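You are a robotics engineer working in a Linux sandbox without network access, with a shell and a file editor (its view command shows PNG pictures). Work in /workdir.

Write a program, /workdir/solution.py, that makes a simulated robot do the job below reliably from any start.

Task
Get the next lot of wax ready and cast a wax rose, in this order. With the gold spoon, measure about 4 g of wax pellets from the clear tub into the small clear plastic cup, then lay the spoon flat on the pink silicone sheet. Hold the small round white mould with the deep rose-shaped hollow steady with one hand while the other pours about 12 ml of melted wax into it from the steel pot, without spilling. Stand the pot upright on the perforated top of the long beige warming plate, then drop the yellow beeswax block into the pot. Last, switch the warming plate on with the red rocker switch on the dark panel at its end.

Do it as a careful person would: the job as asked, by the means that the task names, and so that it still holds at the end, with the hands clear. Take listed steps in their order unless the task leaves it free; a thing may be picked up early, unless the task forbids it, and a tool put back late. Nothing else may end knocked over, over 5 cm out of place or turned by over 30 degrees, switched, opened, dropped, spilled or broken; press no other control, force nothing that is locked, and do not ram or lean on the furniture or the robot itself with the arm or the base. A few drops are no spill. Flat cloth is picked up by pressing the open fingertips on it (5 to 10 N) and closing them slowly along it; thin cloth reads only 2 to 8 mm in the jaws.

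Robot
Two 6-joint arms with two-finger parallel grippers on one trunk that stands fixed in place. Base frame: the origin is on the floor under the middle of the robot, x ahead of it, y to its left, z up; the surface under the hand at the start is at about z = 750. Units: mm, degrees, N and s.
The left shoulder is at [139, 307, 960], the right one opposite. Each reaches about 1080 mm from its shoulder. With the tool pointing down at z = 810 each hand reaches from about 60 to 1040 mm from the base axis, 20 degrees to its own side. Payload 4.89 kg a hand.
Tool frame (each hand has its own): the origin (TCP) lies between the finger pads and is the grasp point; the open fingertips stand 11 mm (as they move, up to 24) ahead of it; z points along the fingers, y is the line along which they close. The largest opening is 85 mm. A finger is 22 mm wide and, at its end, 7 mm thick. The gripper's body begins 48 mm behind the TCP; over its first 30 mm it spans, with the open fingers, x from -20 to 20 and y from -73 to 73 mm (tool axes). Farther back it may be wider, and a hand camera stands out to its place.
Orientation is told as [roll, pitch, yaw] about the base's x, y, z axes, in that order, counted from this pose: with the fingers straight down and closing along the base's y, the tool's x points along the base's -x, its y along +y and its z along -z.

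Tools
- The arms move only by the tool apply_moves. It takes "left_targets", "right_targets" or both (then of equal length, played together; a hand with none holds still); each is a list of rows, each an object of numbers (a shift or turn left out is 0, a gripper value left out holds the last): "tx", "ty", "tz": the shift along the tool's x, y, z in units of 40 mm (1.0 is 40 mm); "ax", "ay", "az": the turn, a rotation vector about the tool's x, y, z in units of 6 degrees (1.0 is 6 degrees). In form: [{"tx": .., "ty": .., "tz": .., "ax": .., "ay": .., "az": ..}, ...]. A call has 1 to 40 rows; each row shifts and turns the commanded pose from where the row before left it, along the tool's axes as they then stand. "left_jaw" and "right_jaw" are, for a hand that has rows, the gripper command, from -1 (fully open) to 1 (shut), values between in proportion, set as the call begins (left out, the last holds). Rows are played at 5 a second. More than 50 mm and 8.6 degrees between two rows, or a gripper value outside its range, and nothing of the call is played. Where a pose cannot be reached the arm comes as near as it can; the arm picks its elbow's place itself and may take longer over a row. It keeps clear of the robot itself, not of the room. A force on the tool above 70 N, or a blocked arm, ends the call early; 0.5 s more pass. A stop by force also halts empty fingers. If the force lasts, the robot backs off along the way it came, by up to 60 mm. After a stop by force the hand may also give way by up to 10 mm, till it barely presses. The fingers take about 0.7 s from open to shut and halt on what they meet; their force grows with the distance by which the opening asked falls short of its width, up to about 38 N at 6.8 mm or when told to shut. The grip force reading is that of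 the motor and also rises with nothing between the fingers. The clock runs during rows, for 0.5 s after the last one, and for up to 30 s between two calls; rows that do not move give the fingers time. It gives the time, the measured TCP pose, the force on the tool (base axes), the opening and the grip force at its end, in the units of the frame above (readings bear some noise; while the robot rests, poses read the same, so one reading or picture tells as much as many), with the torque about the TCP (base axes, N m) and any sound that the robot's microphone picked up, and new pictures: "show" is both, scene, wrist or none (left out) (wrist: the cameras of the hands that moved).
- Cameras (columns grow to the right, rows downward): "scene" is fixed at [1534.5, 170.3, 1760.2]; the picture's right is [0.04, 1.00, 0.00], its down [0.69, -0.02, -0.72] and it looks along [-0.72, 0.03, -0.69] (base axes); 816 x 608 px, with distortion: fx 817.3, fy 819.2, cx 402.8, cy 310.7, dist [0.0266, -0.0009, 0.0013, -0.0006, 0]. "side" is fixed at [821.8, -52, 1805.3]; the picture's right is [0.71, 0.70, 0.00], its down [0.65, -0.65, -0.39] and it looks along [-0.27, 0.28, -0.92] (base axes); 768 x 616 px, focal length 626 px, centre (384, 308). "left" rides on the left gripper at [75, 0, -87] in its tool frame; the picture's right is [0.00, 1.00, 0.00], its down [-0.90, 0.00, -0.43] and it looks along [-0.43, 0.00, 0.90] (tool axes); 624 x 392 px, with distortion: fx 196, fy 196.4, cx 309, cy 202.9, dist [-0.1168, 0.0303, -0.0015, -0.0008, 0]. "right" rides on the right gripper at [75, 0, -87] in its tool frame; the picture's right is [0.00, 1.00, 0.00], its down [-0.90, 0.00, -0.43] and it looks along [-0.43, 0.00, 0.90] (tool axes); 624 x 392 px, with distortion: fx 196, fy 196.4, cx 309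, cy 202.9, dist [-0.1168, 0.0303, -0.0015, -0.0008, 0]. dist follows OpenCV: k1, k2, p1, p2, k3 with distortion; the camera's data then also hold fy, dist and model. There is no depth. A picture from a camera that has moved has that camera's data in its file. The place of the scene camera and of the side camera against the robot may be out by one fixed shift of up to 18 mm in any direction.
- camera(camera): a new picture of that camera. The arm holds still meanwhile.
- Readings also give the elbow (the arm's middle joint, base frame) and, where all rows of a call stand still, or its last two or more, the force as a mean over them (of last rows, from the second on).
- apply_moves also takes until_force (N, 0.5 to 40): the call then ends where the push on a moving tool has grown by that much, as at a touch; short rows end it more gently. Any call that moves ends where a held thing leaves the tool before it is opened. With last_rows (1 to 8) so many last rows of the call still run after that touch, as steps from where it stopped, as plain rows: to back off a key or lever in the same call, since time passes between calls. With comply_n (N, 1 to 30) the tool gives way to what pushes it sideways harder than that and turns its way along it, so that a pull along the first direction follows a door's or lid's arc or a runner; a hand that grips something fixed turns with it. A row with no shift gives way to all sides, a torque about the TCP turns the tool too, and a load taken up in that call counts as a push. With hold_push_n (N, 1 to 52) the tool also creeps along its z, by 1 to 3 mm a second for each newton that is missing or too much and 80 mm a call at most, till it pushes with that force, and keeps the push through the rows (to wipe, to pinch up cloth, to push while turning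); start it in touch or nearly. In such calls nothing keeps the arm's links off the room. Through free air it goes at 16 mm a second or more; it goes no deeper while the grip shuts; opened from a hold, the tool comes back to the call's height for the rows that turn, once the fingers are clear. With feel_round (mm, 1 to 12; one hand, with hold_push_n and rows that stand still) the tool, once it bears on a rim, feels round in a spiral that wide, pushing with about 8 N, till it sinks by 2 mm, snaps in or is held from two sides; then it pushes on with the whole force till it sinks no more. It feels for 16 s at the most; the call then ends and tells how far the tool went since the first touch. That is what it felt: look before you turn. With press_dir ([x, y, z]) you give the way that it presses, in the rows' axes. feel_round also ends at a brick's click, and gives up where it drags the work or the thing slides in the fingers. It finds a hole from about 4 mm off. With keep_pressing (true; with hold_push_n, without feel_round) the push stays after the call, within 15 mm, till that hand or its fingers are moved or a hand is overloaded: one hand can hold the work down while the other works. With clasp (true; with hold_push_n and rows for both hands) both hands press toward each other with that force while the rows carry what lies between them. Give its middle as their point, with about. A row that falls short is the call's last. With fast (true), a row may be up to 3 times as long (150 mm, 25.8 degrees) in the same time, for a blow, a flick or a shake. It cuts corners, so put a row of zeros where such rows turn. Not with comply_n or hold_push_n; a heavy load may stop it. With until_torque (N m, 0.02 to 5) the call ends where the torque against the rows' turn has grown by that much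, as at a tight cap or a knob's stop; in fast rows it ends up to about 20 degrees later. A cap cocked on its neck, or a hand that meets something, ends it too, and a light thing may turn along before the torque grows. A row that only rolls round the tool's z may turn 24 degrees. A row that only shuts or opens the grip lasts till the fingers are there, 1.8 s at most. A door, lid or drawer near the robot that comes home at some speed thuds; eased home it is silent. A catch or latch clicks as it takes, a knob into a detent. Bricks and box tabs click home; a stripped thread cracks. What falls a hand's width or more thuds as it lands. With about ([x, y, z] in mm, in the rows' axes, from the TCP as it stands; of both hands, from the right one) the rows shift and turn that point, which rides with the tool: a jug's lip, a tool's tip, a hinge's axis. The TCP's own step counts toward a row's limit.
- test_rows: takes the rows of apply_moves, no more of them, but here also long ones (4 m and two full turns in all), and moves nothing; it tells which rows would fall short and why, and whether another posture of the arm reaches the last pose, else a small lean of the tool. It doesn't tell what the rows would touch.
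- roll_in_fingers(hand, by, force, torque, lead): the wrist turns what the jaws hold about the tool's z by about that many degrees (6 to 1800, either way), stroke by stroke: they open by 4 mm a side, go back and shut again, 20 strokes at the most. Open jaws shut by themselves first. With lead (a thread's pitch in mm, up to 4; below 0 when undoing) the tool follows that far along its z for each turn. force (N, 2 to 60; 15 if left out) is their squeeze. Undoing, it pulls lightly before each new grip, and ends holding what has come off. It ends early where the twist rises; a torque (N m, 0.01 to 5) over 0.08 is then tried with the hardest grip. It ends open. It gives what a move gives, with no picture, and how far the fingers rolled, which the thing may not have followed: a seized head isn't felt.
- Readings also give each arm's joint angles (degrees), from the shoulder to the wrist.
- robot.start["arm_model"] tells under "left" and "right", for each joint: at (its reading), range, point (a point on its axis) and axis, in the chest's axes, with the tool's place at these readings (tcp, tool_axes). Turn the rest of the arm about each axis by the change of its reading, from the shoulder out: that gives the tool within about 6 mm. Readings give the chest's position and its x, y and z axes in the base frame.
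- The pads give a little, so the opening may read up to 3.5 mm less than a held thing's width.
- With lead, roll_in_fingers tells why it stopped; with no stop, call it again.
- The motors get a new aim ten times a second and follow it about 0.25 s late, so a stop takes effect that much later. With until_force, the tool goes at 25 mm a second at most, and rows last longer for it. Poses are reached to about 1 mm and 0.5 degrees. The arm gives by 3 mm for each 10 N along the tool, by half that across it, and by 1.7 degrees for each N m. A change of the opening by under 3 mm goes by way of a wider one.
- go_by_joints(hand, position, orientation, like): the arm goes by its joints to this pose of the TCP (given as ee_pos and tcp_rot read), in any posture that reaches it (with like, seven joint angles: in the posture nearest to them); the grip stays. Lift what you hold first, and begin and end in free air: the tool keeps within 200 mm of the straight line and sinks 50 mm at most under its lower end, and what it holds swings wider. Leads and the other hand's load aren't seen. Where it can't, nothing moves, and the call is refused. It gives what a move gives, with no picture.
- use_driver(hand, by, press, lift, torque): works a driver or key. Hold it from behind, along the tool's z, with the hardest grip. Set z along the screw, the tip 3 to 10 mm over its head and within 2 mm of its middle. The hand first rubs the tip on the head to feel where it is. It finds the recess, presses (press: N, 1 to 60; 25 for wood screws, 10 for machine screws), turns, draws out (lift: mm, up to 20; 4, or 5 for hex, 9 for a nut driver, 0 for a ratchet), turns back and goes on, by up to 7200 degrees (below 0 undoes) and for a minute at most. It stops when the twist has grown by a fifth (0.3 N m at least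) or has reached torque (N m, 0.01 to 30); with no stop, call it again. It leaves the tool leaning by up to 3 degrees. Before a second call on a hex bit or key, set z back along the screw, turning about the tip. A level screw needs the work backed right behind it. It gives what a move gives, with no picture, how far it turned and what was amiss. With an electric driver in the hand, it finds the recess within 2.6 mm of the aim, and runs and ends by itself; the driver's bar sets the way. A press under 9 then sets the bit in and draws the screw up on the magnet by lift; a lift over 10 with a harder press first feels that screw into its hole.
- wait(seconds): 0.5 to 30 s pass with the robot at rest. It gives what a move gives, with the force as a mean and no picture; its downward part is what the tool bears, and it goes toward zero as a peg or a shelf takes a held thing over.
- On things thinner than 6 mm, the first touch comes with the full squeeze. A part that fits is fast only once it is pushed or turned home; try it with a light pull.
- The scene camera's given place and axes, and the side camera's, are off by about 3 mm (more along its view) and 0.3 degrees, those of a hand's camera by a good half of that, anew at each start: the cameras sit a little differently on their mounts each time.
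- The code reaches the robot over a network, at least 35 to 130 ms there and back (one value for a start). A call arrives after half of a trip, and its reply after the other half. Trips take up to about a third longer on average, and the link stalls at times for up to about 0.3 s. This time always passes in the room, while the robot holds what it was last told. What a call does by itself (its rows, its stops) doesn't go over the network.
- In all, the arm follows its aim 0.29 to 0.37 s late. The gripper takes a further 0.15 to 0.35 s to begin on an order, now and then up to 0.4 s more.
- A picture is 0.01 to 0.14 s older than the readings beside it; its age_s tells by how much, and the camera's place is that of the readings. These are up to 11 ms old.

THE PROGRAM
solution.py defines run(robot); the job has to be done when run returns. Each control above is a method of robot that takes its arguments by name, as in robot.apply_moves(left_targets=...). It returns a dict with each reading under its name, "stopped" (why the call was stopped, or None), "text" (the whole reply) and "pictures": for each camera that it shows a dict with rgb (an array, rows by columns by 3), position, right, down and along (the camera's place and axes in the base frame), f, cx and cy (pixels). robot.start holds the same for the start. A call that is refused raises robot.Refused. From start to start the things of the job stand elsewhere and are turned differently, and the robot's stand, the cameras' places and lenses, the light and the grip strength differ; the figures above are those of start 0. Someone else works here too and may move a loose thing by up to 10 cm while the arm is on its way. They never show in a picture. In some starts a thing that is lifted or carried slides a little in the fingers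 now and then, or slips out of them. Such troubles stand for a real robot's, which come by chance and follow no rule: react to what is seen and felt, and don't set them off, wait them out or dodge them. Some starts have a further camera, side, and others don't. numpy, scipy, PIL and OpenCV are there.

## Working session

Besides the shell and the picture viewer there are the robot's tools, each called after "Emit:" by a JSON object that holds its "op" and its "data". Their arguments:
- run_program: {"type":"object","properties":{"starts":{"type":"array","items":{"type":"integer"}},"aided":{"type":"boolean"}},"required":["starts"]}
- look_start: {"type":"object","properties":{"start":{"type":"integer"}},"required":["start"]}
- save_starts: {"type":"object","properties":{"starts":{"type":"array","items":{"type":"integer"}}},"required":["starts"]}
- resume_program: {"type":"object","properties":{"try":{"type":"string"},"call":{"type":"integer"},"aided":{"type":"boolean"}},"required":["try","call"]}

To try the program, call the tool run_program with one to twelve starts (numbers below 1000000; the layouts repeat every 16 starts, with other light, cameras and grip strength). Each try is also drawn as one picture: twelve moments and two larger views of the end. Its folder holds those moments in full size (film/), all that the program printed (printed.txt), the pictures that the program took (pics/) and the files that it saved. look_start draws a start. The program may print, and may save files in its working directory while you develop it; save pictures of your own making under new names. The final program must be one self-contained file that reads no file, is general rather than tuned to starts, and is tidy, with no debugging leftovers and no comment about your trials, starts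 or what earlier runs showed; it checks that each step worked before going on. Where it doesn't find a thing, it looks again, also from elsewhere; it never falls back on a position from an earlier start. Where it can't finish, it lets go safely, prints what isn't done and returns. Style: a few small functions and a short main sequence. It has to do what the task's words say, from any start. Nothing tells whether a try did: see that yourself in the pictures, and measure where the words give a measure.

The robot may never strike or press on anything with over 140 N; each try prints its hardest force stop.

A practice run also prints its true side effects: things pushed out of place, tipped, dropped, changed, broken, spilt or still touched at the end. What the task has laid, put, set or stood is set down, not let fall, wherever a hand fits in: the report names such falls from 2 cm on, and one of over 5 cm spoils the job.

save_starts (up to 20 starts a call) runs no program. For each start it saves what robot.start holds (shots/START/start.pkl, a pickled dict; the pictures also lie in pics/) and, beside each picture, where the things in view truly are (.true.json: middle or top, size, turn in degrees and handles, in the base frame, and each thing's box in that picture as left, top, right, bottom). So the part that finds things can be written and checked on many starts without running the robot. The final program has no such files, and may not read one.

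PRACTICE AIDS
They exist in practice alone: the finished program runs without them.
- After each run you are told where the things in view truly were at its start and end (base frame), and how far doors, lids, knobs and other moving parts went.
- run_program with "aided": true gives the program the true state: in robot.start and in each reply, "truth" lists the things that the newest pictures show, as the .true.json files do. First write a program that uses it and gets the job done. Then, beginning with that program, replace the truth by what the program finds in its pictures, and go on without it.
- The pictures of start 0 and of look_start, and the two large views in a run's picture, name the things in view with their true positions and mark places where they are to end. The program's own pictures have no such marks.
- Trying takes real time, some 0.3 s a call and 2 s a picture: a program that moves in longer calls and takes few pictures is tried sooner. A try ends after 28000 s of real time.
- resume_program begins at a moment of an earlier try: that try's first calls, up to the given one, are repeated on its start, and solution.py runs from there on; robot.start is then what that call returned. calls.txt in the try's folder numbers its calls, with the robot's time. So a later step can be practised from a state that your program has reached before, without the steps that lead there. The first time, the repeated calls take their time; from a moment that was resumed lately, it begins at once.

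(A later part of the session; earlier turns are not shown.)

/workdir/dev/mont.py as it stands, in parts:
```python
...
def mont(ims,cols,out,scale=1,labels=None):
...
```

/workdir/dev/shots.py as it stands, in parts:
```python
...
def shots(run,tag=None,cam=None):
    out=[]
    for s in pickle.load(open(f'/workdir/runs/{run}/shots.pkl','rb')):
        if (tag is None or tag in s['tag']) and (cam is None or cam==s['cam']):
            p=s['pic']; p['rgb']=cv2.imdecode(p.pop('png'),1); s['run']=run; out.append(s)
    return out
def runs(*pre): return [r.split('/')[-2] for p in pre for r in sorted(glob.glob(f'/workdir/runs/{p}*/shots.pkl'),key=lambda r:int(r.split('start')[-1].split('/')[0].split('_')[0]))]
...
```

Emit:
{"op": "run_program", "data": {"starts": [4,5,6,7,8,10,11,12,13,15,17,18], "aided": true}}

```text
start 4: the program ran to its end; ended at 127 s after 52 calls; force stops 0; side effects: melting pot tipped; spilled 82 ml or g; melting pot is still touched; something was spilt; picture: runs/011_start4/film.png
truly, at the start (base frame, mm): gold wax spoon middle [386.0, 240.0, 752.0], turned -160.0 degrees; tub of wax pellets middle [502.0, 519.0, 785.0], turned -132.0 degrees; small weighing cup middle [633.0, 211.0, 773.0], turned 123.0 degrees; pink silicone mould sheet middle [849.0, 475.0, 754.0], turned -89.0 degrees; steel melting pot middle [561.0, -44.0, 788.0], turned -97.0 degrees; white rose mould middle [429.0, -312.0, 768.0], turned -104.0 degrees; warming plate top top [776.0, 248.0, 859.0], turned -90.0 degrees; yellow beeswax block middle [363.0, 147.0, 758.0], turned 56.0 degrees; red warming plate switch middle [837.0, 412.0, 781.0], turned to -10.0 degrees (shut -10.0, open 10.0); warming plate cord middle [699.0, -240.0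, 757.0]; warming plate middle [788.0, 263.0, 804.0], turned -88.0 degrees; fan button middle [804.0, 41.0, 779.0], slid to -0.0 (shut 0.0, open 2.0); white wax petal middle [741.0, 621.0, 771.0], turned -73.0 degrees
truly, at the end (base frame, mm): gold wax spoon middle [386.0, 240.0, 752.0], turned -160.0 degrees; tub of wax pellets middle [502.0, 519.0, 785.0], turned -132.0 degrees; small weighing cup middle [633.0, 211.0, 773.0], turned 123.0 degrees; pink silicone mould sheet middle [849.0, 475.0, 754.0], turned -89.0 degrees; steel melting pot middle [462.0, -142.0, 947.0], turned -59.0 degrees; white rose mould middle [429.0, -312.0, 768.0], turned -104.0 degrees; warming plate top top [776.0, 248.0, 859.0], turned -90.0 degrees; yellow beeswax block middle [363.0, 147.0, 758.0], turned 56.0 degrees; red warming plate switch middle [837.0, 412.0, 781.0], turned to -10.0 degrees (shut -10.0, open 10.0); warming plate cord middle [699.0, -240.0, 757.0]; fan button middle [804.0, 41.0, 779.0], slid to -0.0 (shut 0.0, open 2.0); dial middle [800.0, -390.0, 798.0], turned to 0.0 degrees (shut 0.0, open 355.0); kitchen timer middle [800.0, -390.0, 767.0], turned -90.0 degrees; blue hand fan middle [825.0, 47.0, 768.0], turned -74.0 degrees; warming plate middle [788.0, 263.0, 804.0], turned -88.0 degrees
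truly, parts that move: red warming plate switch turns from -10 (shut) to 10 (open) degrees: -10 at the start, -10 to -10 on the way, -10 at the end; fan button slides from 0 (shut) to 2 (open) mm: -0 at the start, -0 to -0 on the way, -0 at the end; dial turns from 0 (shut) to 355 (open) degrees: 0 at the start, 0 to 0 on the way, 0 at the end; ring clamp screw turns from 0 (shut) to 360 (open) degrees: 0 at the start, 0 to 0 on the way, 0 at the end; microscope carriage slides from 0 (shut) to 85 (open) mm: 0.1 at the start, 0.1 to 0.1 on the way, 0.1 at the end; sprung tweezer leaf turns from 0 (shut) to 6 (open) degrees: -0 at the start, -0 to -0 on the way, -0 at the end; fan rotor turns from 0 (shut) to 360 (open) degrees: 0 at the start, 0 to 0 on the way, 0 at the end; top drawer unit drawer slides from 0 (shut) to 535 (open) mm: 0 at the start, 0 to 0 on the way, 0 at the end

start 5: the program ran to its end; ended at 127 s after 52 calls; force stops 0; side effects: melting pot tipped; spilled 83 ml or g; melting pot is still touched; something was spilt; picture: runs/011_start5/film.png
truly, at the start (base frame, mm): gold wax spoon middle [548.0, 517.0, 753.0], turned 42.0 degrees; tub of wax pellets middle [557.0, 308.0, 785.0], turned -74.0 degrees; small weighing cup middle [508.0, 184.0, 773.0], turned -155.0 degrees; pink silicone mould sheet middle [850.0, 475.0, 754.0], turned -89.0 degrees; steel melting pot middle [500.0, -90.0, 788.0], turned -90.0 degrees; white rose mould middle [364.0, -251.0, 768.0], turned -128.0 degrees; warming plate top top [777.0, 247.0, 859.0], turned -90.0 degrees; yellow beeswax block middle [366.0, 108.0, 758.0], turned -130.0 degrees; red warming plate switch middle [837.0, 412.0, 781.0], turned to -10.0 degrees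 (shut -10.0, open 10.0); fan button middle [804.0, 41.0, 779.0], slid to -0.0 (shut 0.0, open 2.0); blue hand fan middle [825.0, 47.0, 768.0], turned -74.0 degrees; warming plate cord middle [699.0, -240.0, 757.0]
truly, at the end (base frame, mm): gold wax spoon middle [548.0, 517.0, 753.0], turned 42.0 degrees; tub of wax pellets middle [557.0, 308.0, 785.0], turned -74.0 degrees; small weighing cup middle [508.0, 184.0, 773.0], turned -155.0 degrees; pink silicone mould sheet middle [850.0, 475.0, 754.0], turned -89.0 degrees; steel melting pot middle [476.0, -483.0, 948.0], turned -25.0 degrees; white rose mould middle [364.0, -252.0, 768.0], turned -128.0 degrees; warming plate top top [777.0, 247.0, 859.0], turned -90.0 degrees; yellow beeswax block middle [366.0, 108.0, 758.0], turned -130.0 degrees; red warming plate switch middle [837.0, 412.0, 781.0], turned to -10.0 degrees (shut -10.0, open 10.0); warming plate plug middle [773.0, -558.0, 807.0], turned -90.0 degrees; dial middle [800.0, -390.0, 798.0], turned to 0.0 degrees (shut 0.0, open 355.0); kitchen timer middle [800.0, -390.0, 767.0], turned -90.0 degrees; warming plate cord middle [699.0, -240.0, 757.0]; warming plate middle [788.0, 263.0, 804.0], turned -88.0 degrees
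truly, parts that move: red warming plate switch turns from -10 (shut) to 10 (open) degrees: -10 at the start, -10 to -10 on the way, -10 at the end; fan button slides from 0 (shut) to 2 (open) mm: -0 at the start, -0 to -0 on the way, -0 at the end; dial turns from 0 (shut) to 355 (open) degrees: 0 at the start, 0 to 0 on the way, 0 at the end; ring clamp screw turns from 0 (shut) to 360 (open) degrees: 0 at the start, 0 to 0 on the way, 0 at the end; microscope carriage slides from 0 (shut) to 85 (open) mm: 0.1 at the start, 0.1 to 0.1 on the way, 0.1 at the end; sprung tweezer leaf turns from 0 (shut) to 6 (open) degrees: -0 at the start, -0 to -0 on the way, -0 at the end; fan rotor turns from 0 (shut) to 360 (open) degrees: 0 at the start, 0 to 0 on the way, 0 at the end

start 6: the program ran to its end; ended at 155 s after 64 calls; force stops 0; side effects: melting pot tipped; spilled 76 ml or g; melting pot is still touched; something was spilt; picture: runs/011_start6/film.png
truly, at the start (base frame, mm): gold wax spoon middle [349.0, 208.0, 753.0], turned 91.0 degrees; tub of wax pellets middle [533.0, 591.0, 785.0], turned -13.0 degrees; small weighing cup middle [623.0, 143.0, 773.0], turned -114.0 degrees; pink silicone mould sheet middle [850.0, 525.0, 754.0], turned -89.0 degrees; steel melting pot middle [505.0, -38.0, 788.0], turned -180.0 degrees; white rose mould middle [614.0, -264.0, 768.0], turned -58.0 degrees; warming plate top top [777.0, 297.0, 859.0], turned -90.0 degrees; yellow beeswax block middle [509.0, 221.0, 758.0], turned -104.0 degrees; red warming plate switch middle [837.0, 462.0, 781.0], turned to -10.0 degrees (shut -10.0, open 10.0); white wax petal middle [741.0, 671.0, 771.0], turned -73.0 degrees; white petal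 veiner middle [741.0, 671.0, 760.0], turned -73.0 degrees
truly, at the end (base frame, mm): gold wax spoon middle [349.0, 208.0, 753.0], turned 91.0 degrees; tub of wax pellets middle [533.0, 591.0, 785.0], turned -13.0 degrees; small weighing cup middle [623.0, 143.0, 773.0], turned -114.0 degrees; pink silicone mould sheet middle [850.0, 525.0, 754.0], turned -89.0 degrees; steel melting pot middle [560.0, -461.0, 945.0], turned -35.0 degrees; white rose mould middle [615.0, -265.0, 768.0], turned -58.0 degrees; warming plate top top [777.0, 297.0, 859.0], turned -90.0 degrees; yellow beeswax block middle [509.0, 221.0, 758.0], turned -104.0 degrees; red warming plate switch middle [837.0, 462.0, 781.0], turned to -10.0 degrees (shut -10.0, open 10.0); warming plate plug middle [773.0, -508.0, 807.0], turned -90.0 degrees; dial middle [800.0, -340.0, 798.0], turned to 0.0 degrees (shut 0.0, open 355.0); kitchen timer middle [800.0, -340.0, 767.0], turned -90.0 degrees; warming plate cord middle [699.0, -190.0, 757.0]; warming plate middle [788.0, 313.0, 804.0], turned -88.0 degrees
truly, parts that move: red warming plate switch turns from -10 (shut) to 10 (open) degrees: -10 at the start, -10 to -10 on the way, -10 at the end; fan button slides from 0 (shut) to 2 (open) mm: -0 at the start, -0 to -0 on the way, -0 at the end; dial turns from 0 (shut) to 355 (open) degrees: 0 at the start, 0 to 0 on the way, 0 at the end; ring clamp screw turns from 0 (shut) to 360 (open) degrees: 0 at the start, 0 to 0 on the way, 0 at the end; microscope carriage slides from 0 (shut) to 85 (open) mm: 0.1 at the start, 0.1 to 0.1 on the way, 0.1 at the end; sprung tweezer leaf turns from 0 (shut) to 6 (open) degrees: -0 at the start, -0 to -0 on the way, -0 at the end; fan rotor turns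 from 0 (shut) to 360 (open) degrees: 0 at the start, 0 to 0 on the way, 0 at the end; wick case lid turns from 0 (shut) to 125 (open) degrees: -0 at the start, -0 to -0 on the way, -0 at the end

start 7: the program ran to its end; ended at 157 s after 64 calls; force stops 0; side effects: melting pot tipped; spilled 77 ml or g; melting pot is still touched; something was spilt; picture: runs/011_start7/film.png
truly, at the start (base frame, mm): gold wax spoon middle [498.0, 470.0, 753.0], turned 167.0 degrees; tub of wax pellets middle [587.0, 590.0, 785.0], turned -156.0 degrees; small weighing cup middle [616.0, 173.0, 773.0], turned 26.0 degrees; pink silicone mould sheet middle [850.0, 525.0, 754.0], turned -89.0 degrees; steel melting pot middle [459.0, 41.0, 788.0], turned 178.0 degrees; white rose mould middle [418.0, -266.0, 768.0], turned 138.0 degrees; warming plate top top [777.0, 297.0, 859.0], turned -90.0 degrees; yellow beeswax block middle [354.0, 169.0, 758.0], turned 75.0 degrees; warming plate middle [788.0, 313.0, 804.0], turned -88.0 degrees
truly, at the end (base frame, mm): gold wax spoon middle [498.0, 470.0, 753.0], turned 167.0 degrees; tub of wax pellets middle [587.0, 590.0, 785.0], turned -156.0 degrees; small weighing cup middle [616.0, 173.0, 773.0], turned 26.0 degrees; pink silicone mould sheet middle [850.0, 525.0, 754.0], turned -89.0 degrees; steel melting pot middle [462.0, -93.0, 946.0], turned -58.0 degrees; white rose mould middle [418.0, -266.0, 768.0], turned 138.0 degrees; warming plate top top [777.0, 297.0, 859.0], turned -90.0 degrees; yellow beeswax block middle [354.0, 169.0, 758.0], turned 75.0 degrees; warming plate cord middle [699.0, -190.0, 757.0]; dial middle [800.0, -340.0, 798.0], turned to 0.0 degrees (shut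 0.0, open 355.0); fan button middle [804.0, 91.0, 779.0], slid to -0.0 (shut 0.0, open 2.0); kitchen timer middle [800.0, -340.0, 767.0], turned -90.0 degrees; warming plate middle [788.0, 313.0, 804.0], turned -88.0 degrees; blue hand fan middle [825.0, 97.0, 768.0], turned -74.0 degrees
truly, parts that move: fan button slides from 0 (shut) to 2 (open) mm: -0 at the start, -0 to -0 on the way, -0 at the end; dial turns from 0 (shut) to 355 (open) degrees: 0 at the start, 0 to 0 on the way, 0 at the end; ring clamp screw turns from 0 (shut) to 360 (open) degrees: 0 at the start, 0 to 0 on the way, 0 at the end; microscope carriage slides from 0 (shut) to 85 (open) mm: 0.1 at the start, 0.1 to 0.1 on the way, 0.1 at the end; sprung tweezer leaf turns from 0 (shut) to 6 (open) degrees: -0 at the start, -0 to -0 on the way, -0 at the end; fan rotor turns from 0 (shut) to 360 (open) degrees: 0 at the start, 0 to 0 on the way, 0 at the end

start 8: the program ran to its end; ended at 167 s after 74 calls; force stops 0; side effects: melting pot tipped; spilled 82 ml or g; melting pot is still touched; something was spilt; picture: runs/011_start8/film.png
truly, at the start (base frame, mm): gold wax spoon middle [456.0, 447.0, 753.0], turned 164.0 degrees; tub of wax pellets middle [668.0, 461.0, 785.0], turned -10.0 degrees; small weighing cup middle [500.0, 334.0, 773.0], turned -112.0 degrees; pink silicone mould sheet middle [900.0, 475.0, 754.0], turned -89.0 degrees; steel melting pot middle [550.0, -90.0, 788.0], turned -90.0 degrees; white rose mould middle [582.0, -318.0, 768.0], turned 9.0 degrees; warming plate top top [827.0, 247.0, 859.0], turned -90.0 degrees; yellow beeswax block middle [602.0, 217.0, 758.0], turned -84.0 degrees; warming plate cord middle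 [749.0, -240.0, 757.0]; fan button middle [854.0, 41.0, 779.0], slid to -0.0 (shut 0.0, open 2.0); blue hand fan middle [875.0, 47.0, 768.0], turned -74.0 degrees; dial middle [850.0, -390.0, 798.0], turned to 0.0 degrees (shut 0.0, open 355.0); kitchen timer middle [850.0, -390.0, 767.0], turned -90.0 degrees; fan rotor middle [923.0, 61.0, 768.0], turned to 0.0 degrees (shut 0.0, open 360.0)
truly, at the end (base frame, mm): gold wax spoon middle [456.0, 447.0, 753.0], turned 164.0 degrees; tub of wax pellets middle [668.0, 461.0, 785.0], turned -10.0 degrees; small weighing cup middle [500.0, 334.0, 773.0], turned -112.0 degrees; pink silicone mould sheet middle [900.0, 475.0, 754.0], turned -89.0 degrees; steel melting pot middle [464.0, -83.0, 933.0], turned -59.0 degrees; white rose mould middle [582.0, -319.0, 768.0], turned 9.0 degrees; warming plate top top [827.0, 247.0, 859.0], turned -90.0 degrees; yellow beeswax block middle [602.0, 217.0, 758.0], turned -84.0 degrees; warming plate cord middle [749.0, -240.0, 757.0]; fan button middle [854.0, 41.0, 779.0], slid to -0.0 (shut 0.0, open 2.0)
truly, parts that move: fan button slides from 0 (shut) to 2 (open) mm: -0 at the start, -0 to -0 on the way, -0 at the end; dial turns from 0 (shut) to 355 (open) degrees: 0 at the start, 0 to 0 on the way, 0 at the end; fan rotor turns from 0 (shut) to 360 (open) degrees: 0 at the start, 0 to 0 on the way, 0 at the end; ring clamp screw turns from 0 (shut) to 360 (open) degrees: 0 at the start, 0 to 0 on the way, 0 at the end; microscope carriage slides from 0 (shut) to 85 (open) mm: 0.1 at the start, 0.1 to 0.1 on the way, 0.1 at the end; sprung tweezer leaf turns from 0 (shut) to 6 (open) degrees: -0 at the start, -0 to -0 on the way, -0 at the end; top drawer unit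 drawer slides from 0 (shut) to 535 (open) mm: 0 at the start, 0 to 0 on the way, 0 at the end; wick case lid turns from 0 (shut) to 125 (open) degrees: -0 at the start, -0 to -0 on the way, -0 at the end

start 10: the program ran to its end; ended at 173 s after 75 calls; force stops 0; side effects: melting pot tipped; spilled 76 ml or g; melting pot is still touched; something was spilt; picture: runs/011_start10/film.png
truly, at the start (base frame, mm): gold wax spoon middle [490.0, 263.0, 753.0], turned 144.0 degrees; tub of wax pellets middle [467.0, 514.0, 785.0], turned 170.0 degrees; small weighing cup middle [598.0, 424.0, 773.0], turned 154.0 degrees; pink silicone mould sheet middle [800.0, 475.0, 754.0], turned -89.0 degrees; steel melting pot middle [519.0, 25.0, 788.0], turned 94.0 degrees; white rose mould middle [434.0, -336.0, 768.0], turned -44.0 degrees; warming plate top top [727.0, 247.0, 859.0], turned -90.0 degrees; yellow beeswax block middle [326.0, -108.0, 758.0], turned 62.0 degrees; red warming plate switch middle [787.0, 412.0, 781.0], turned to -10.0 degrees (shut -10.0, open 10.0); fan button middle [754.0, 41.0, 779.0], slid to -0.0 (shut 0.0, open 2.0); warming plate cord middle [649.0, -240.0, 757.0]; warming plate minus key middle [677.0, 407.0, 781.0], slid to -0.0 (shut 0.0, open 2.0); blue hand fan middle [775.0, 47.0, 768.0], turned -74.0 degrees; warming plate plus key middle [702.0, 408.0, 781.0], slid to -0.0 (shut 0.0, open 2.0); warming plate middle [738.0, 263.0, 804.0], turned -88.0 degrees; fan rotor middle [823.0, 61.0, 768.0], turned to 0.0 degrees (shut 0.0, open 360.0)
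truly, at the end (base frame, mm): gold wax spoon middle [490.0, 263.0, 753.0], turned 144.0 degrees; tub of wax pellets middle [467.0, 514.0, 785.0], turned 170.0 degrees; small weighing cup middle [598.0, 424.0, 773.0], turned 154.0 degrees; pink silicone mould sheet middle [800.0, 475.0, 754.0], turned -89.0 degrees; steel melting pot middle [579.0, -241.0, 945.0], turned -87.0 degrees; white rose mould middle [433.0, -336.0, 768.0], turned -45.0 degrees; warming plate top top [727.0, 247.0, 859.0], turned -90.0 degrees; yellow beeswax block middle [326.0, -108.0, 758.0], turned 62.0 degrees; red warming plate switch middle [787.0, 412.0, 781.0], turned to -10.0 degrees (shut -10.0, open 10.0); warming plate cord middle [649.0, -240.0, 757.0]; dial middle [750.0, -390.0, 798.0], turned to 0.0 degrees (shut 0.0, open 355.0); kitchen timer middle [750.0, -390.0, 767.0], turned -90.0 degrees; warming plate plug middle [723.0, -558.0, 807.0], turned -90.0 degrees; warming plate minus key middle [677.0, 407.0, 781.0], slid to -0.0 (shut 0.0, open 2.0); wick case lid middle [918.0, -206.0, 785.0], turned to -0.0 degrees (shut 0.0, open 125.0); warming plate plus key middle [702.0, 408.0, 781.0], slid to -0.0 (shut 0.0, open 2.0)
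truly, parts that move: red warming plate switch turns from -10 (shut) to 10 (open) degrees: -10 at the start, -10 to -10 on the way, -10 at the end; fan button slides from 0 (shut) to 2 (open) mm: -0 at the start, -0 to -0 on the way, -0 at the end; warming plate minus key slides from 0 (shut) to 2 (open) mm: -0 at the start, -0 to -0 on the way, -0 at the end; warming plate plus key slides from 0 (shut) to 2 (open) mm: -0 at the start, -0 to -0 on the way, -0 at the end; fan rotor turns from 0 (shut) to 360 (open) degrees: 0 at the start, 0 to 0 on the way, 0 at the end; dial turns from 0 (shut) to 355 (open) degrees: 0 at the start, 0 to 0 on the way, 0 at the end; ring clamp screw turns from 0 (shut) to 360 (open) degrees: 0 at the start, 0 to 0 on the way, 0 at the end; microscope carriage slides from 0 (shut) to 85 (open) mm: 0.1 at the start, 0.1 to 0.1 on the way, 0.1 at the end

start 11: the program ran to its end; ended at 154 s after 64 calls; force stops 0; side effects: melting pot tipped; spilled 74 ml or g; melting pot is still touched; something was spilt; picture: runs/011_start11/film.png
truly, at the start (base frame, mm): gold wax spoon middle [498.0, 595.0, 753.0], turned 143.0 degrees; tub of wax pellets middle [580.0, 327.0, 785.0], turned 172.0 degrees; small weighing cup middle [577.0, 156.0, 773.0], turned 168.0 degrees; pink silicone mould sheet middle [850.0, 525.0, 754.0], turned -89.0 degrees; steel melting pot middle [449.0, -9.0, 788.0], turned 163.0 degrees; white rose mould middle [458.0, -205.0, 768.0], turned -73.0 degrees; warming plate top top [777.0, 297.0, 859.0], turned -90.0 degrees; yellow beeswax block middle [496.0, 215.0, 758.0], turned 56.0 degrees; warming plate cord middle [699.0, -190.0, 757.0]; fan button middle [804.0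, 91.0, 779.0], slid to -0.0 (shut 0.0, open 2.0); blue hand fan middle [825.0, 97.0, 768.0], turned -74.0 degrees
truly, at the end (base frame, mm): gold wax spoon middle [498.0, 595.0, 753.0], turned 143.0 degrees; tub of wax pellets middle [580.0, 327.0, 785.0], turned 172.0 degrees; small weighing cup middle [577.0, 156.0, 773.0], turned 168.0 degrees; pink silicone mould sheet middle [850.0, 525.0, 754.0], turned -89.0 degrees; steel melting pot middle [490.0, -464.0, 945.0], turned -31.0 degrees; white rose mould middle [458.0, -205.0, 768.0], turned -73.0 degrees; warming plate top top [777.0, 297.0, 859.0], turned -90.0 degrees; yellow beeswax block middle [496.0, 215.0, 758.0], turned 56.0 degrees; warming plate plug middle [773.0, -508.0, 807.0], turned -90.0 degrees; dial middle [800.0, -340.0, 798.0], turned to 0.0 degrees (shut 0.0, open 355.0); kitchen timer middle [800.0, -340.0, 767.0], turned -90.0 degrees; warming plate cord middle [699.0, -190.0, 757.0]; warming plate middle [788.0, 313.0, 804.0], turned -88.0 degrees
truly, parts that move: fan button slides from 0 (shut) to 2 (open) mm: -0 at the start, -0 to -0 on the way, -0 at the end; dial turns from 0 (shut) to 355 (open) degrees: 0 at the start, 0 to 0 on the way, 0 at the end; ring clamp screw turns from 0 (shut) to 360 (open) degrees: 0 at the start, 0 to 0 on the way, 0 at the end; microscope carriage slides from 0 (shut) to 85 (open) mm: 0.1 at the start, 0.1 to 0.1 on the way, 0.1 at the end; sprung tweezer leaf turns from 0 (shut) to 6 (open) degrees: -0 at the start, -0 to -0 on the way, -0 at the end; fan rotor turns from 0 (shut) to 360 (open) degrees: 0 at the start, 0 to 0 on the way, 0 at the end

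start 12: the program ran to its end; ended at 65 s after 29 calls; force stops 0; side effects: rose mould is still touched; picture: runs/011_start12/film.png
truly, at the start (base frame, mm): gold wax spoon middle [444.0, 347.0, 753.0], turned -67.0 degrees; tub of wax pellets middle [524.0, 500.0, 785.0], turned 176.0 degrees; small weighing cup middle [607.0, 274.0, 773.0], turned 130.0 degrees; pink silicone mould sheet middle [850.0, 475.0, 754.0], turned -89.0 degrees; steel melting pot middle [495.0, -47.0, 788.0], turned -21.0 degrees; white rose mould middle [474.0, -329.0, 768.0], turned -98.0 degrees; warming plate top top [777.0, 247.0, 859.0], turned -90.0 degrees; yellow beeswax block middle [356.0, 132.0, 758.0], turned 26.0 degrees; warming plate cord middle [699.0, -240.0, 757.0]; fan button middle [804.0, 41.0, 779.0], slid to -0.0 (shut 0.0, open 2.0); blue hand fan middle [825.0, 47.0, 768.0], turned -74.0 degrees; white wax petal middle [741.0, 621.0, 771.0], turned -73.0 degrees; warming plate middle [788.0, 263.0, 804.0], turned -88.0 degrees
truly, at the end (base frame, mm): gold wax spoon middle [444.0, 347.0, 753.0], turned -67.0 degrees; tub of wax pellets middle [524.0, 500.0, 785.0], turned 176.0 degrees; small weighing cup middle [607.0, 274.0, 773.0], turned 130.0 degrees; pink silicone mould sheet middle [850.0, 475.0, 754.0], turned -89.0 degrees; steel melting pot middle [378.0, -425.0, 788.0], turned -50.0 degrees; white rose mould middle [473.0, -329.0, 768.0], turned -99.0 degrees; warming plate top top [777.0, 247.0, 859.0], turned -90.0 degrees; yellow beeswax block middle [356.0, 132.0, 758.0], turned 26.0 degrees; warming plate cord middle [699.0, -240.0, 757.0]; top drawer unit drawer middle [608.0, -380.0, 554.0], slid to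 0.0 (shut 0.0, open 535.0); kitchen timer middle [800.0, -390.0, 767.0], turned -90.0 degrees; dial middle [800.0, -390.0, 798.0], turned to 0.0 degrees (shut 0.0, open 355.0); warming plate plug middle [773.0, -558.0, 807.0], turned -90.0 degrees; middle drawer unit drawer middle [605.0, -380.0, 383.0], slid to 0.0 (shut 0.0, open 535.0)
truly, parts that move: fan button slides from 0 (shut) to 2 (open) mm: -0 at the start, -0 to -0 on the way, -0 at the end; dial turns from 0 (shut) to 355 (open) degrees: 0 at the start, 0 to 0 on the way, 0 at the end; ring clamp screw turns from 0 (shut) to 360 (open) degrees: 0 at the start, 0 to 0 on the way, 0 at the end; microscope carriage slides from 0 (shut) to 85 (open) mm: 0.1 at the start, 0.1 to 0.1 on the way, 0.1 at the end; sprung tweezer leaf turns from 0 (shut) to 6 (open) degrees: -0 at the start, -0 to -0 on the way, -0 at the end; fan rotor turns from 0 (shut) to 360 (open) degrees: 0 at the start, 0 to 0 on the way, 0 at the end; top drawer unit drawer slides from 0 (shut) to 535 (open) mm: 0 at the start, 0 to 0 on the way, 0 at the end; middle drawer unit drawer slides from 0 (shut) to 535 (open) mm: 0 at the start, 0 to 0 on the way, 0 at the end
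EXC Failed('the pot slipped out of the right hand')

start 13: the program ran to its end; ended at 206 s after 96 calls; force stops 0; side effects: melting pot tipped; spilled 73 ml or g; melting pot is still touched; something was spilt; picture: runs/011_start13/film.png
truly, at the start (base frame, mm): gold wax spoon middle [447.0, 321.0, 753.0], turned 54.0 degrees; tub of wax pellets middle [525.0, 483.0, 785.0], turned -178.0 degrees; small weighing cup middle [576.0, 141.0, 773.0], turned 76.0 degrees; pink silicone mould sheet middle [849.0, 475.0, 754.0], turned -89.0 degrees; steel melting pot middle [505.0, -79.0, 788.0], turned -19.0 degrees; white rose mould middle [514.0, -343.0, 768.0], turned -66.0 degrees; warming plate top top [776.0, 248.0, 859.0], turned -90.0 degrees; yellow beeswax block middle [459.0, 193.0, 758.0], turned 98.0 degrees; red warming plate switch middle [837.0, 412.0, 781.0], turned to -10.0 degrees (shut -10.0, open 10.0); warming plate minus key middle [727.0, 407.0, 781.0], slid to -0.0 (shut 0.0, open 2.0); warming plate plus key middle [752.0, 408.0, 781.0], slid to -0.0 (shut 0.0, open 2.0); warming plate middle [788.0, 263.0, 804.0], turned -88.0 degrees; white wax petal middle [741.0, 621.0, 771.0], turned -73.0 degrees; white petal veiner middle [741.0, 621.0, 760.0], turned -73.0 degrees; orange modelling tool middle [817.0, 589.0, 760.0], turned -132.0 degrees; hot plate knob middle [785.0, 688.0, 773.0], turned to 0.0 degrees (shut 0.0, open 240.0)
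truly, at the end (base frame, mm): gold wax spoon middle [447.0, 321.0, 753.0], turned 54.0 degrees; tub of wax pellets middle [525.0, 483.0, 785.0], turned -178.0 degrees; small weighing cup middle [576.0, 141.0, 773.0], turned 76.0 degrees; pink silicone mould sheet middle [849.0, 475.0, 754.0], turned -89.0 degrees; steel melting pot middle [481.0, -180.0, 945.0], turned -30.0 degrees; white rose mould middle [514.0, -343.0, 768.0], turned -66.0 degrees; warming plate top top [776.0, 248.0, 859.0], turned -90.0 degrees; yellow beeswax block middle [459.0, 193.0, 758.0], turned 98.0 degrees; red warming plate switch middle [837.0, 412.0, 781.0], turned to -10.0 degrees (shut -10.0, open 10.0); warming plate cord middle [699.0, -240.0, 757.0]; dial middle [800.0, -390.0, 798.0], turned to 0.0 degrees (shut 0.0, open 355.0); warming plate minus key middle [727.0, 407.0, 781.0], slid to -0.0 (shut 0.0, open 2.0); kitchen timer middle [800.0, -390.0, 767.0], turned -90.0 degrees; fan button middle [804.0, 41.0, 779.0], slid to -0.0 (shut 0.0, open 2.0); warming plate plus key middle [752.0, 408.0, 781.0], slid to -0.0 (shut 0.0, open 2.0); blue hand fan middle [825.0, 47.0, 768.0], turned -74.0 degrees
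truly, parts that move: red warming plate switch turns from -10 (shut) to 10 (open) degrees: -10 at the start, -10 to -10 on the way, -10 at the end; warming plate minus key slides from 0 (shut) to 2 (open) mm: -0 at the start, -0 to -0 on the way, -0 at the end; warming plate plus key slides from 0 (shut) to 2 (open) mm: -0 at the start, -0 to -0 on the way, -0 at the end; hot plate knob turns from 0 (shut) to 240 (open) degrees: 0 at the start, 0 to 0 on the way, 0 at the end; fan button slides from 0 (shut) to 2 (open) mm: -0 at the start, -0 to -0 on the way, -0 at the end; dial turns from 0 (shut) to 355 (open) degrees: 0 at the start, 0 to 0 on the way, 0 at the end; ring clamp screw turns from 0 (shut) to 360 (open) degrees: 0 at the start, 0 to 0 on the way, 0 at the end; microscope carriage slides from 0 (shut) to 85 (open) mm: 0.1 at the start, 0.1 to 0.1 on the way, 0.1 at the end

start 15: the program ran to its end; ended at 209 s after 96 calls; force stops 0; side effects: melting pot tipped; spilled 74 ml or g; melting pot is still touched; something was spilt; picture: runs/011_start15/film.png
truly, at the start (base frame, mm): gold wax spoon middle [574.0, 418.0, 753.0], turned -15.0 degrees; tub of wax pellets middle [564.0, 263.0, 785.0], turned 32.0 degrees; small weighing cup middle [565.0, 129.0, 773.0], turned 153.0 degrees; pink silicone mould sheet middle [849.0, 475.0, 754.0], turned -89.0 degrees; steel melting pot middle [450.0, -79.0, 788.0], turned -36.0 degrees; white rose mould middle [521.0, -325.0, 768.0], turned 20.0 degrees; warming plate top top [776.0, 248.0, 859.0], turned -90.0 degrees; yellow beeswax block middle [349.0, 138.0, 758.0], turned 41.0 degrees; white wax petal middle [741.0, 621.0, 771.0], turned -73.0 degrees; white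 petal veiner middle [741.0, 621.0, 760.0], turned -73.0 degrees; orange modelling tool middle [817.0, 589.0, 760.0], turned -132.0 degrees; hot plate knob middle [785.0, 688.0, 773.0], turned to 0.0 degrees (shut 0.0, open 240.0); warming plate middle [788.0, 263.0, 804.0], turned -88.0 degrees; grey spray head middle [990.0, 661.0, 857.0], turned 29.0 degrees; white wax offcut middle [863.0, 650.0, 753.0], turned -66.0 degrees; white wax offcut middle [862.0, 664.0, 754.0], turned -68.0 degrees
truly, at the end (base frame, mm): gold wax spoon middle [574.0, 418.0, 753.0], turned -15.0 degrees; tub of wax pellets middle [564.0, 263.0, 785.0], turned 32.0 degrees; small weighing cup middle [565.0, 129.0, 773.0], turned 153.0 degrees; pink silicone mould sheet middle [849.0, 475.0, 754.0], turned -89.0 degrees; steel melting pot middle [479.0, -131.0, 947.0], turned -29.0 degrees; white rose mould middle [521.0, -325.0, 768.0], turned 20.0 degrees; warming plate top top [776.0, 248.0, 859.0], turned -90.0 degrees; yellow beeswax block middle [349.0, 138.0, 758.0], turned 41.0 degrees; warming plate cord middle [699.0, -240.0, 757.0]; fan button middle [804.0, 41.0, 779.0], slid to -0.0 (shut 0.0, open 2.0); blue hand fan middle [825.0, 47.0, 768.0], turned -74.0 degrees; dial middle [800.0, -390.0, 798.0], turned to 0.0 degrees (shut 0.0, open 355.0); kitchen timer middle [800.0, -390.0, 767.0], turned -90.0 degrees; warming plate middle [788.0, 263.0, 804.0], turned -88.0 degrees; fan rotor middle [873.0, 61.0, 768.0], turned to 0.0 degrees (shut 0.0, open 360.0)
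truly, parts that move: hot plate knob turns from 0 (shut) to 240 (open) degrees: 0 at the start, 0 to 0 on the way, 0 at the end; fan button slides from 0 (shut) to 2 (open) mm: -0 at the start, -0 to -0 on the way, -0 at the end; dial turns from 0 (shut) to 355 (open) degrees: 0 at the start, 0 to 0 on the way, 0 at the end; ring clamp screw turns from 0 (shut) to 360 (open) degrees: 0 at the start, 0 to 0 on the way, 0 at the end; microscope carriage slides from 0 (shut) to 85 (open) mm: 0.1 at the start, 0.1 to 0.1 on the way, 0.1 at the end; sprung tweezer leaf turns from 0 (shut) to 6 (open) degrees: -0 at the start, -0 to -0 on the way, -0 at the end; top drawer unit drawer slides from 0 (shut) to 535 (open) mm: 0 at the start, 0 to 0 on the way, 0 at the end; fan rotor turns from 0 (shut) to 360 (open) degrees: 0 at the start, 0 to 0 on the way, 0 at the end

start 17: the program ran to its end; ended at 151 s after 63 calls; force stops 0; side effects: melting pot tipped; spilled 66 ml or g; melting pot is still touched; something was spilt; picture: runs/011_start17/film.png
truly, at the start (base frame, mm): gold wax spoon middle [407.0, 460.0, 753.0], turned 149.0 degrees; tub of wax pellets middle [585.0, 543.0, 785.0], turned 124.0 degrees; small weighing cup middle [380.0, 225.0, 773.0], turned 115.0 degrees; pink silicone mould sheet middle [850.0, 475.0, 754.0], turned -89.0 degrees; steel melting pot middle [470.0, -83.0, 788.0], turned -90.0 degrees; white rose mould middle [627.0, -298.0, 768.0], turned -108.0 degrees; warming plate top top [777.0, 247.0, 859.0], turned -90.0 degrees; yellow beeswax block middle [489.0, 193.0, 758.0], turned 85.0 degrees; red warming plate switch middle [837.0, 412.0, 781.0], turned to -10.0 degrees (shut -10.0,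 open 10.0); white wax petal middle [741.0, 621.0, 771.0], turned -73.0 degrees; warming plate cord middle [699.0, -240.0, 757.0]; white petal veiner middle [741.0, 621.0, 760.0], turned -73.0 degrees; warming plate middle [788.0, 263.0, 804.0], turned -88.0 degrees; orange modelling tool middle [817.0, 588.0, 760.0], turned -132.0 degrees; fan button middle [804.0, 41.0, 779.0], slid to -0.0 (shut 0.0, open 2.0); hot plate knob middle [785.0, 688.0, 773.0], turned to 0.0 degrees (shut 0.0, open 240.0)
truly, at the end (base frame, mm): gold wax spoon middle [407.0, 460.0, 753.0], turned 149.0 degrees; tub of wax pellets middle [585.0, 543.0, 785.0], turned 124.0 degrees; small weighing cup middle [380.0, 225.0, 773.0], turned 115.0 degrees; pink silicone mould sheet middle [850.0, 475.0, 754.0], turned -89.0 degrees; steel melting pot middle [418.0, -480.0, 947.0], turned -119.0 degrees; white rose mould middle [627.0, -298.0, 768.0], turned -108.0 degrees; warming plate top top [777.0, 247.0, 859.0], turned -90.0 degrees; yellow beeswax block middle [489.0, 193.0, 758.0], turned 85.0 degrees; red warming plate switch middle [837.0, 412.0, 781.0], turned to -10.0 degrees (shut -10.0, open 10.0); warming plate plug middle [773.0, -558.0, 807.0], turned -90.0 degrees; dial middle [800.0, -390.0, 798.0], turned to 0.0 degrees (shut 0.0, open 355.0); warming plate cord middle [699.0, -240.0, 757.0]; warming plate middle [788.0, 263.0, 804.0], turned -88.0 degrees; kitchen timer middle [800.0, -390.0, 767.0], turned -90.0 degrees
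truly, parts that move: red warming plate switch turns from -10 (shut) to 10 (open) degrees: -10 at the start, -10 to -10 on the way, -10 at the end; fan button slides from 0 (shut) to 2 (open) mm: -0 at the start, -0 to -0 on the way, -0 at the end; hot plate knob turns from 0 (shut) to 240 (open) degrees: 0 at the start, 0 to 0 on the way, 0 at the end; dial turns from 0 (shut) to 355 (open) degrees: 0 at the start, 0 to 0 on the way, 0 at the end; ring clamp screw turns from 0 (shut) to 360 (open) degrees: 0 at the start, 0 to 0 on the way, 0 at the end; microscope carriage slides from 0 (shut) to 85 (open) mm: 0.1 at the start, 0.1 to 0.1 on the way, 0.1 at the end; sprung tweezer leaf turns from 0 (shut) to 6 (open) degrees: -0 at the start, -0 to -0 on the way, -0 at the end; fan rotor turns from 0 (shut) to 360 (open) degrees: 0 at the start, 0 to 0 on the way, 0 at the end

start 18: the program ran to its end; ended at 148 s after 63 calls; force stops 0; side effects: melting pot tipped; spilled 67 ml or g; melting pot is still touched; something was spilt; picture: runs/011_start18/film.png
truly, at the start (base frame, mm): gold wax spoon middle [467.0, 523.0, 753.0], turned 16.0 degrees; tub of wax pellets middle [468.0, 388.0, 785.0], turned -161.0 degrees; small weighing cup middle [353.0, 162.0, 773.0], turned 35.0 degrees; pink silicone mould sheet middle [800.0, 475.0, 754.0], turned -89.0 degrees; steel melting pot middle [379.0, -126.0, 788.0], turned 98.0 degrees; white rose mould middle [579.0, -167.0, 768.0], turned -179.0 degrees; warming plate top top [727.0, 247.0, 859.0], turned -90.0 degrees; yellow beeswax block middle [308.0, 317.0, 758.0], turned 10.0 degrees; red warming plate switch middle [787.0, 412.0, 781.0], turned to -10.0 degrees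 (shut -10.0, open 10.0); white wax petal middle [691.0, 621.0, 771.0], turned -73.0 degrees; white petal veiner middle [691.0, 621.0, 760.0], turned -73.0 degrees; warming plate cord middle [649.0, -240.0, 757.0]; warming plate middle [738.0, 263.0, 804.0], turned -88.0 degrees; fan button middle [754.0, 41.0, 779.0], slid to -0.0 (shut 0.0, open 2.0); orange modelling tool middle [767.0, 588.0, 760.0], turned -132.0 degrees; hot plate knob middle [735.0, 688.0, 773.0], turned to 0.0 degrees (shut 0.0, open 240.0)
truly, at the end (base frame, mm): gold wax spoon middle [467.0, 523.0, 753.0], turned 16.0 degrees; tub of wax pellets middle [468.0, 388.0, 785.0], turned -161.0 degrees; small weighing cup middle [353.0, 162.0, 773.0], turned 35.0 degrees; pink silicone mould sheet middle [800.0, 475.0, 754.0], turned -89.0 degrees; steel melting pot middle [479.0, -381.0, 947.0], turned -28.0 degrees; white rose mould middle [579.0, -167.0, 768.0], turned -179.0 degrees; warming plate top top [727.0, 247.0, 859.0], turned -90.0 degrees; yellow beeswax block middle [308.0, 317.0, 758.0], turned 10.0 degrees; red warming plate switch middle [787.0, 412.0, 781.0], turned to -10.0 degrees (shut -10.0, open 10.0); warming plate cord middle [649.0, -240.0, 757.0]; dial middle [750.0, -390.0, 798.0], turned to 0.0 degrees (shut 0.0, open 355.0); warming plate plug middle [723.0, -558.0, 807.0], turned -90.0 degrees; kitchen timer middle [750.0, -390.0, 767.0], turned -90.0 degrees; top drawer unit drawer middle [558.0, -380.0, 554.0], slid to 0.0 (shut 0.0, open 535.0); warming plate middle [738.0, 263.0, 804.0], turned -88.0 degrees; white wax petal middle [691.0, 621.0, 771.0], turned -73.0 degrees
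truly, parts that move: red warming plate switch turns from -10 (shut) to 10 (open) degrees: -10 at the start, -10 to -10 on the way, -10 at the end; fan button slides from 0 (shut) to 2 (open) mm: -0 at the start, -0 to -0 on the way, -0 at the end; hot plate knob turns from 0 (shut) to 240 (open) degrees: 0 at the start, 0 to 0 on the way, 0 at the end; dial turns from 0 (shut) to 355 (open) degrees: 0 at the start, 0 to 0 on the way, 0 at the end; microscope carriage slides from 0 (shut) to 85 (open) mm: 0.1 at the start, 0.1 to 0.1 on the way, 0.1 at the end; sprung tweezer leaf turns from 0 (shut) to 6 (open) degrees: -0 at the start, -0 to -0 on the way, -0 at the end; ring clamp screw turns from 0 (shut) to 360 (open) degrees: 0 at the start, 0 to 0 on the way, 0 at the end; top drawer unit drawer slides from 0 (shut) to 535 (open) mm: 0 at the start, 0 to 0 on the way, 0 at the end
```

```bash
cd /workdir; grep -v "^ " runs/011_start12/log.txt | tail -15 | cut -c1-230; for s in 4 5 6 7 8 10 11 13 15 17 18; do echo $s $(grep -h PLAN runs/011_start$s/log.txt) $(grep -h TILT runs/011_start$s/log.txt | awk '{print $3}') "|" $(grep -h POTGRIP runs/011_start$s/log.txt | sed -n '1p;$p' | cut -c9-); done; grep -h "\['" runs/011_start*/log.txt | grep -v "was asked" | cut -c1-60,130-400 | head
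```

```text
20 38.1 cast_rose/take_pot r 2 [527.5, -59.7, 837.7] [0.1, 33.0, -20.9] F [0.1, -0.3, -1.4] w 36.6 22.3 
21 45.5 cast_rose/hold_mould/travel r 30 [396.1, -456.9, 838.0] [0.1, 33.2, -59.7] F [-0.4, -0.7, -0.2] w 35.3 22.5 
22 51.4 cast_rose/hold_mould/travel l 25 [517.0, -285.9, 851.0] [0.5, 62.3, 45.4] F [0.2, -0.4, -0.4] w 85.1 0.1 
23 52.4 cast_rose/hold_mould/locate/look l 1 [517.4, -285.7, 851.2] [0.3, 62.3, 45.2] F [0.1, 0.2, 0.2] w 85.1 0.0 
24 54.0 cast_rose/hold_mould l 4 [511.5, -290.7, 804.4] [-0.1, 62.1, 44.8] F [0.1, -0.1, -0.4] w 85.1 0.1 
25 57.1 cast_rose/hold_mould l 6 [476.2, -325.4, 775.4] [-0.3, 62.0, 44.6] F [0.1, -0.2, -0.2] w 85.1 0.0 
26 60.0 cast_rose/hold_mould l 7 [476.2, -325.5, 775.6] [-0.4, 62.0, 44.5] F [-1.2, 0.1, -0.3] w 65.0 13.5 
PLAN 30 1
27 61.0 cast_rose/fill_mould/look l 1 [476.2, -325.5, 775.6] [-0.4, 62.0, 44.5] F [-0.4, -0.2, 0.3] w 65.0 13.7 
28 62.0 cast_rose/fill_mould/pour_once/check_pot_grip/check_pot_grip/look r 1 [396.0, -456.7, 837.6] [0.1, 33.2, -59.7] F [0.1, -0.9, -0.7] w 35.3 22.6 
POTGRIP 0.28 [0.18, -0.93, 63.09] [-0.13, -3.0, -0.1]
29 65.3 cast_rose/fill_mould/pour_once r 16 [421.5, -442.0, 846.8] [-31.4, 29.0, -76.2] F [-0.1, 1.1, -0.8] w 0.1 18.8 ['stopped in row 13 (right hand): the held thing left the tool; the commanded pose is now the measured one']
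Traceback (most recent call last):
<run_path>.Failed: the pot slipped out of the right hand

4 PLAN 30 1 47.15 51.55 | 0.89 [-2.17, -0.77, 56.5] [-0.25, -2.74, 0.18] 0.53 [-2.17, -0.77, 56.5] [-0.25, -2.74, 0.18]
5 PLAN 60 1 46.74 51.28 | 0.93 [-0.08, 1.21, 61.57] [0.03, -2.6, 0.05] 0.53 [-0.08, 1.21, 61.57] [0.03, -2.6, 0.05]
6 PLAN 60 1 47.11 50.92 52.29 | 0.89 [-0.52, 0.03, 56.24] [-0.25, -2.45, 0.17] 0.89 [-1.51, -0.04, 54.28] [-0.44, -4.35, 0.3]
7 PLAN 40 1 47.02 51.1 52.55 | 0.83 [-2.22, 0.23, 58.26] [0.09, -2.02, 0.13] 0.51 [-2.22, 0.23, 58.26] [0.09, -2.02, 0.13]
8 PLAN 40 1 46.86 51.0 51.82 53.03 | 0.93 [-0.99, 1.04, 61.68] [-0.17, 0.0, 0.3] 0.74 [-4.53, 1.29, 54.33] [0.42, -7.45, 0.26]
10 PLAN 40 1 47.0 51.02 52.0 52.82 | 0.89 [0.15, -1.03, 59.51] [0.17, 0.22, -0.49] 0.56 [-1.05, -1.28, 56.44] [0.18, -2.91, 0.02]
11 PLAN 50 1 47.0 51.98 53.26 | 0.93 [-3.07, 0.58, 49.84] [-0.28, -7.75, 0.21] 0.68 [-2.14, 1.41, 49.98] [-0.61, -7.97, 0.45]
13 PLAN 60 1 46.93 49.99 51.04 52.0 53.1 54.03 | 0.81 [-3.52, 0.18, 49.31] [0.02, -8.41, 0.04] 0.76 [-4.04, 0.58, 49.75] [-0.14, -8.49, 0.49]
15 PLAN 60 1 46.85 50.1 51.04 51.7 53.19 53.88 | 0.65 [-3.54, -0.04, 52.79] [-0.46, -8.12, 0.47] 0.69 [-4.13, 0.33, 53.12] [-0.15, -7.97, 0.16]
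17 PLAN 110 -1 47.1 52.04 55.23 | 0.93 [-4.15, 1.23, 54.91] [0.25, -7.3, -0.03] 0.76 [-4.44, 1.66, 54.78] [0.52, -7.12, 0.07]
18 PLAN 70 1 46.92 51.75 55.08 | 0.91 [0.2, 1.58, 57.17] [-0.02, -3.09, -0.05] 0.88 [-0.91, 2.13, 55.73] [-0.13, -3.86, 0.23]
29 65.3 cast_rose/fill_mould/pour_once r 16 [421.5, -442.0, in row 13 (right hand): the held thing left the tool; the commanded pose is now the measured one']
```

```bash
cd /workdir; python - <<'EOF'
from dev.S import *
I=[];L=[]
c=(235,140,385,300)
for r in runs('011'):
    S=[s for s in shots(r,'fill_mould','left')]
    if len(S)<3: continue
    for s in S[-5:-2:2]+S[-1:]: I.append(cv2.convertScaleAbs(bgr(s,c),alpha=1.3)); e=s['extra']; L.append('%s t%s b%s f%s'%(r[9:],e.get('tilt'),e['back'],e.get('flow')))
mont(I,9,'/tmp/m.png',1.4,L)
EOF
```

```text
(no output)
```

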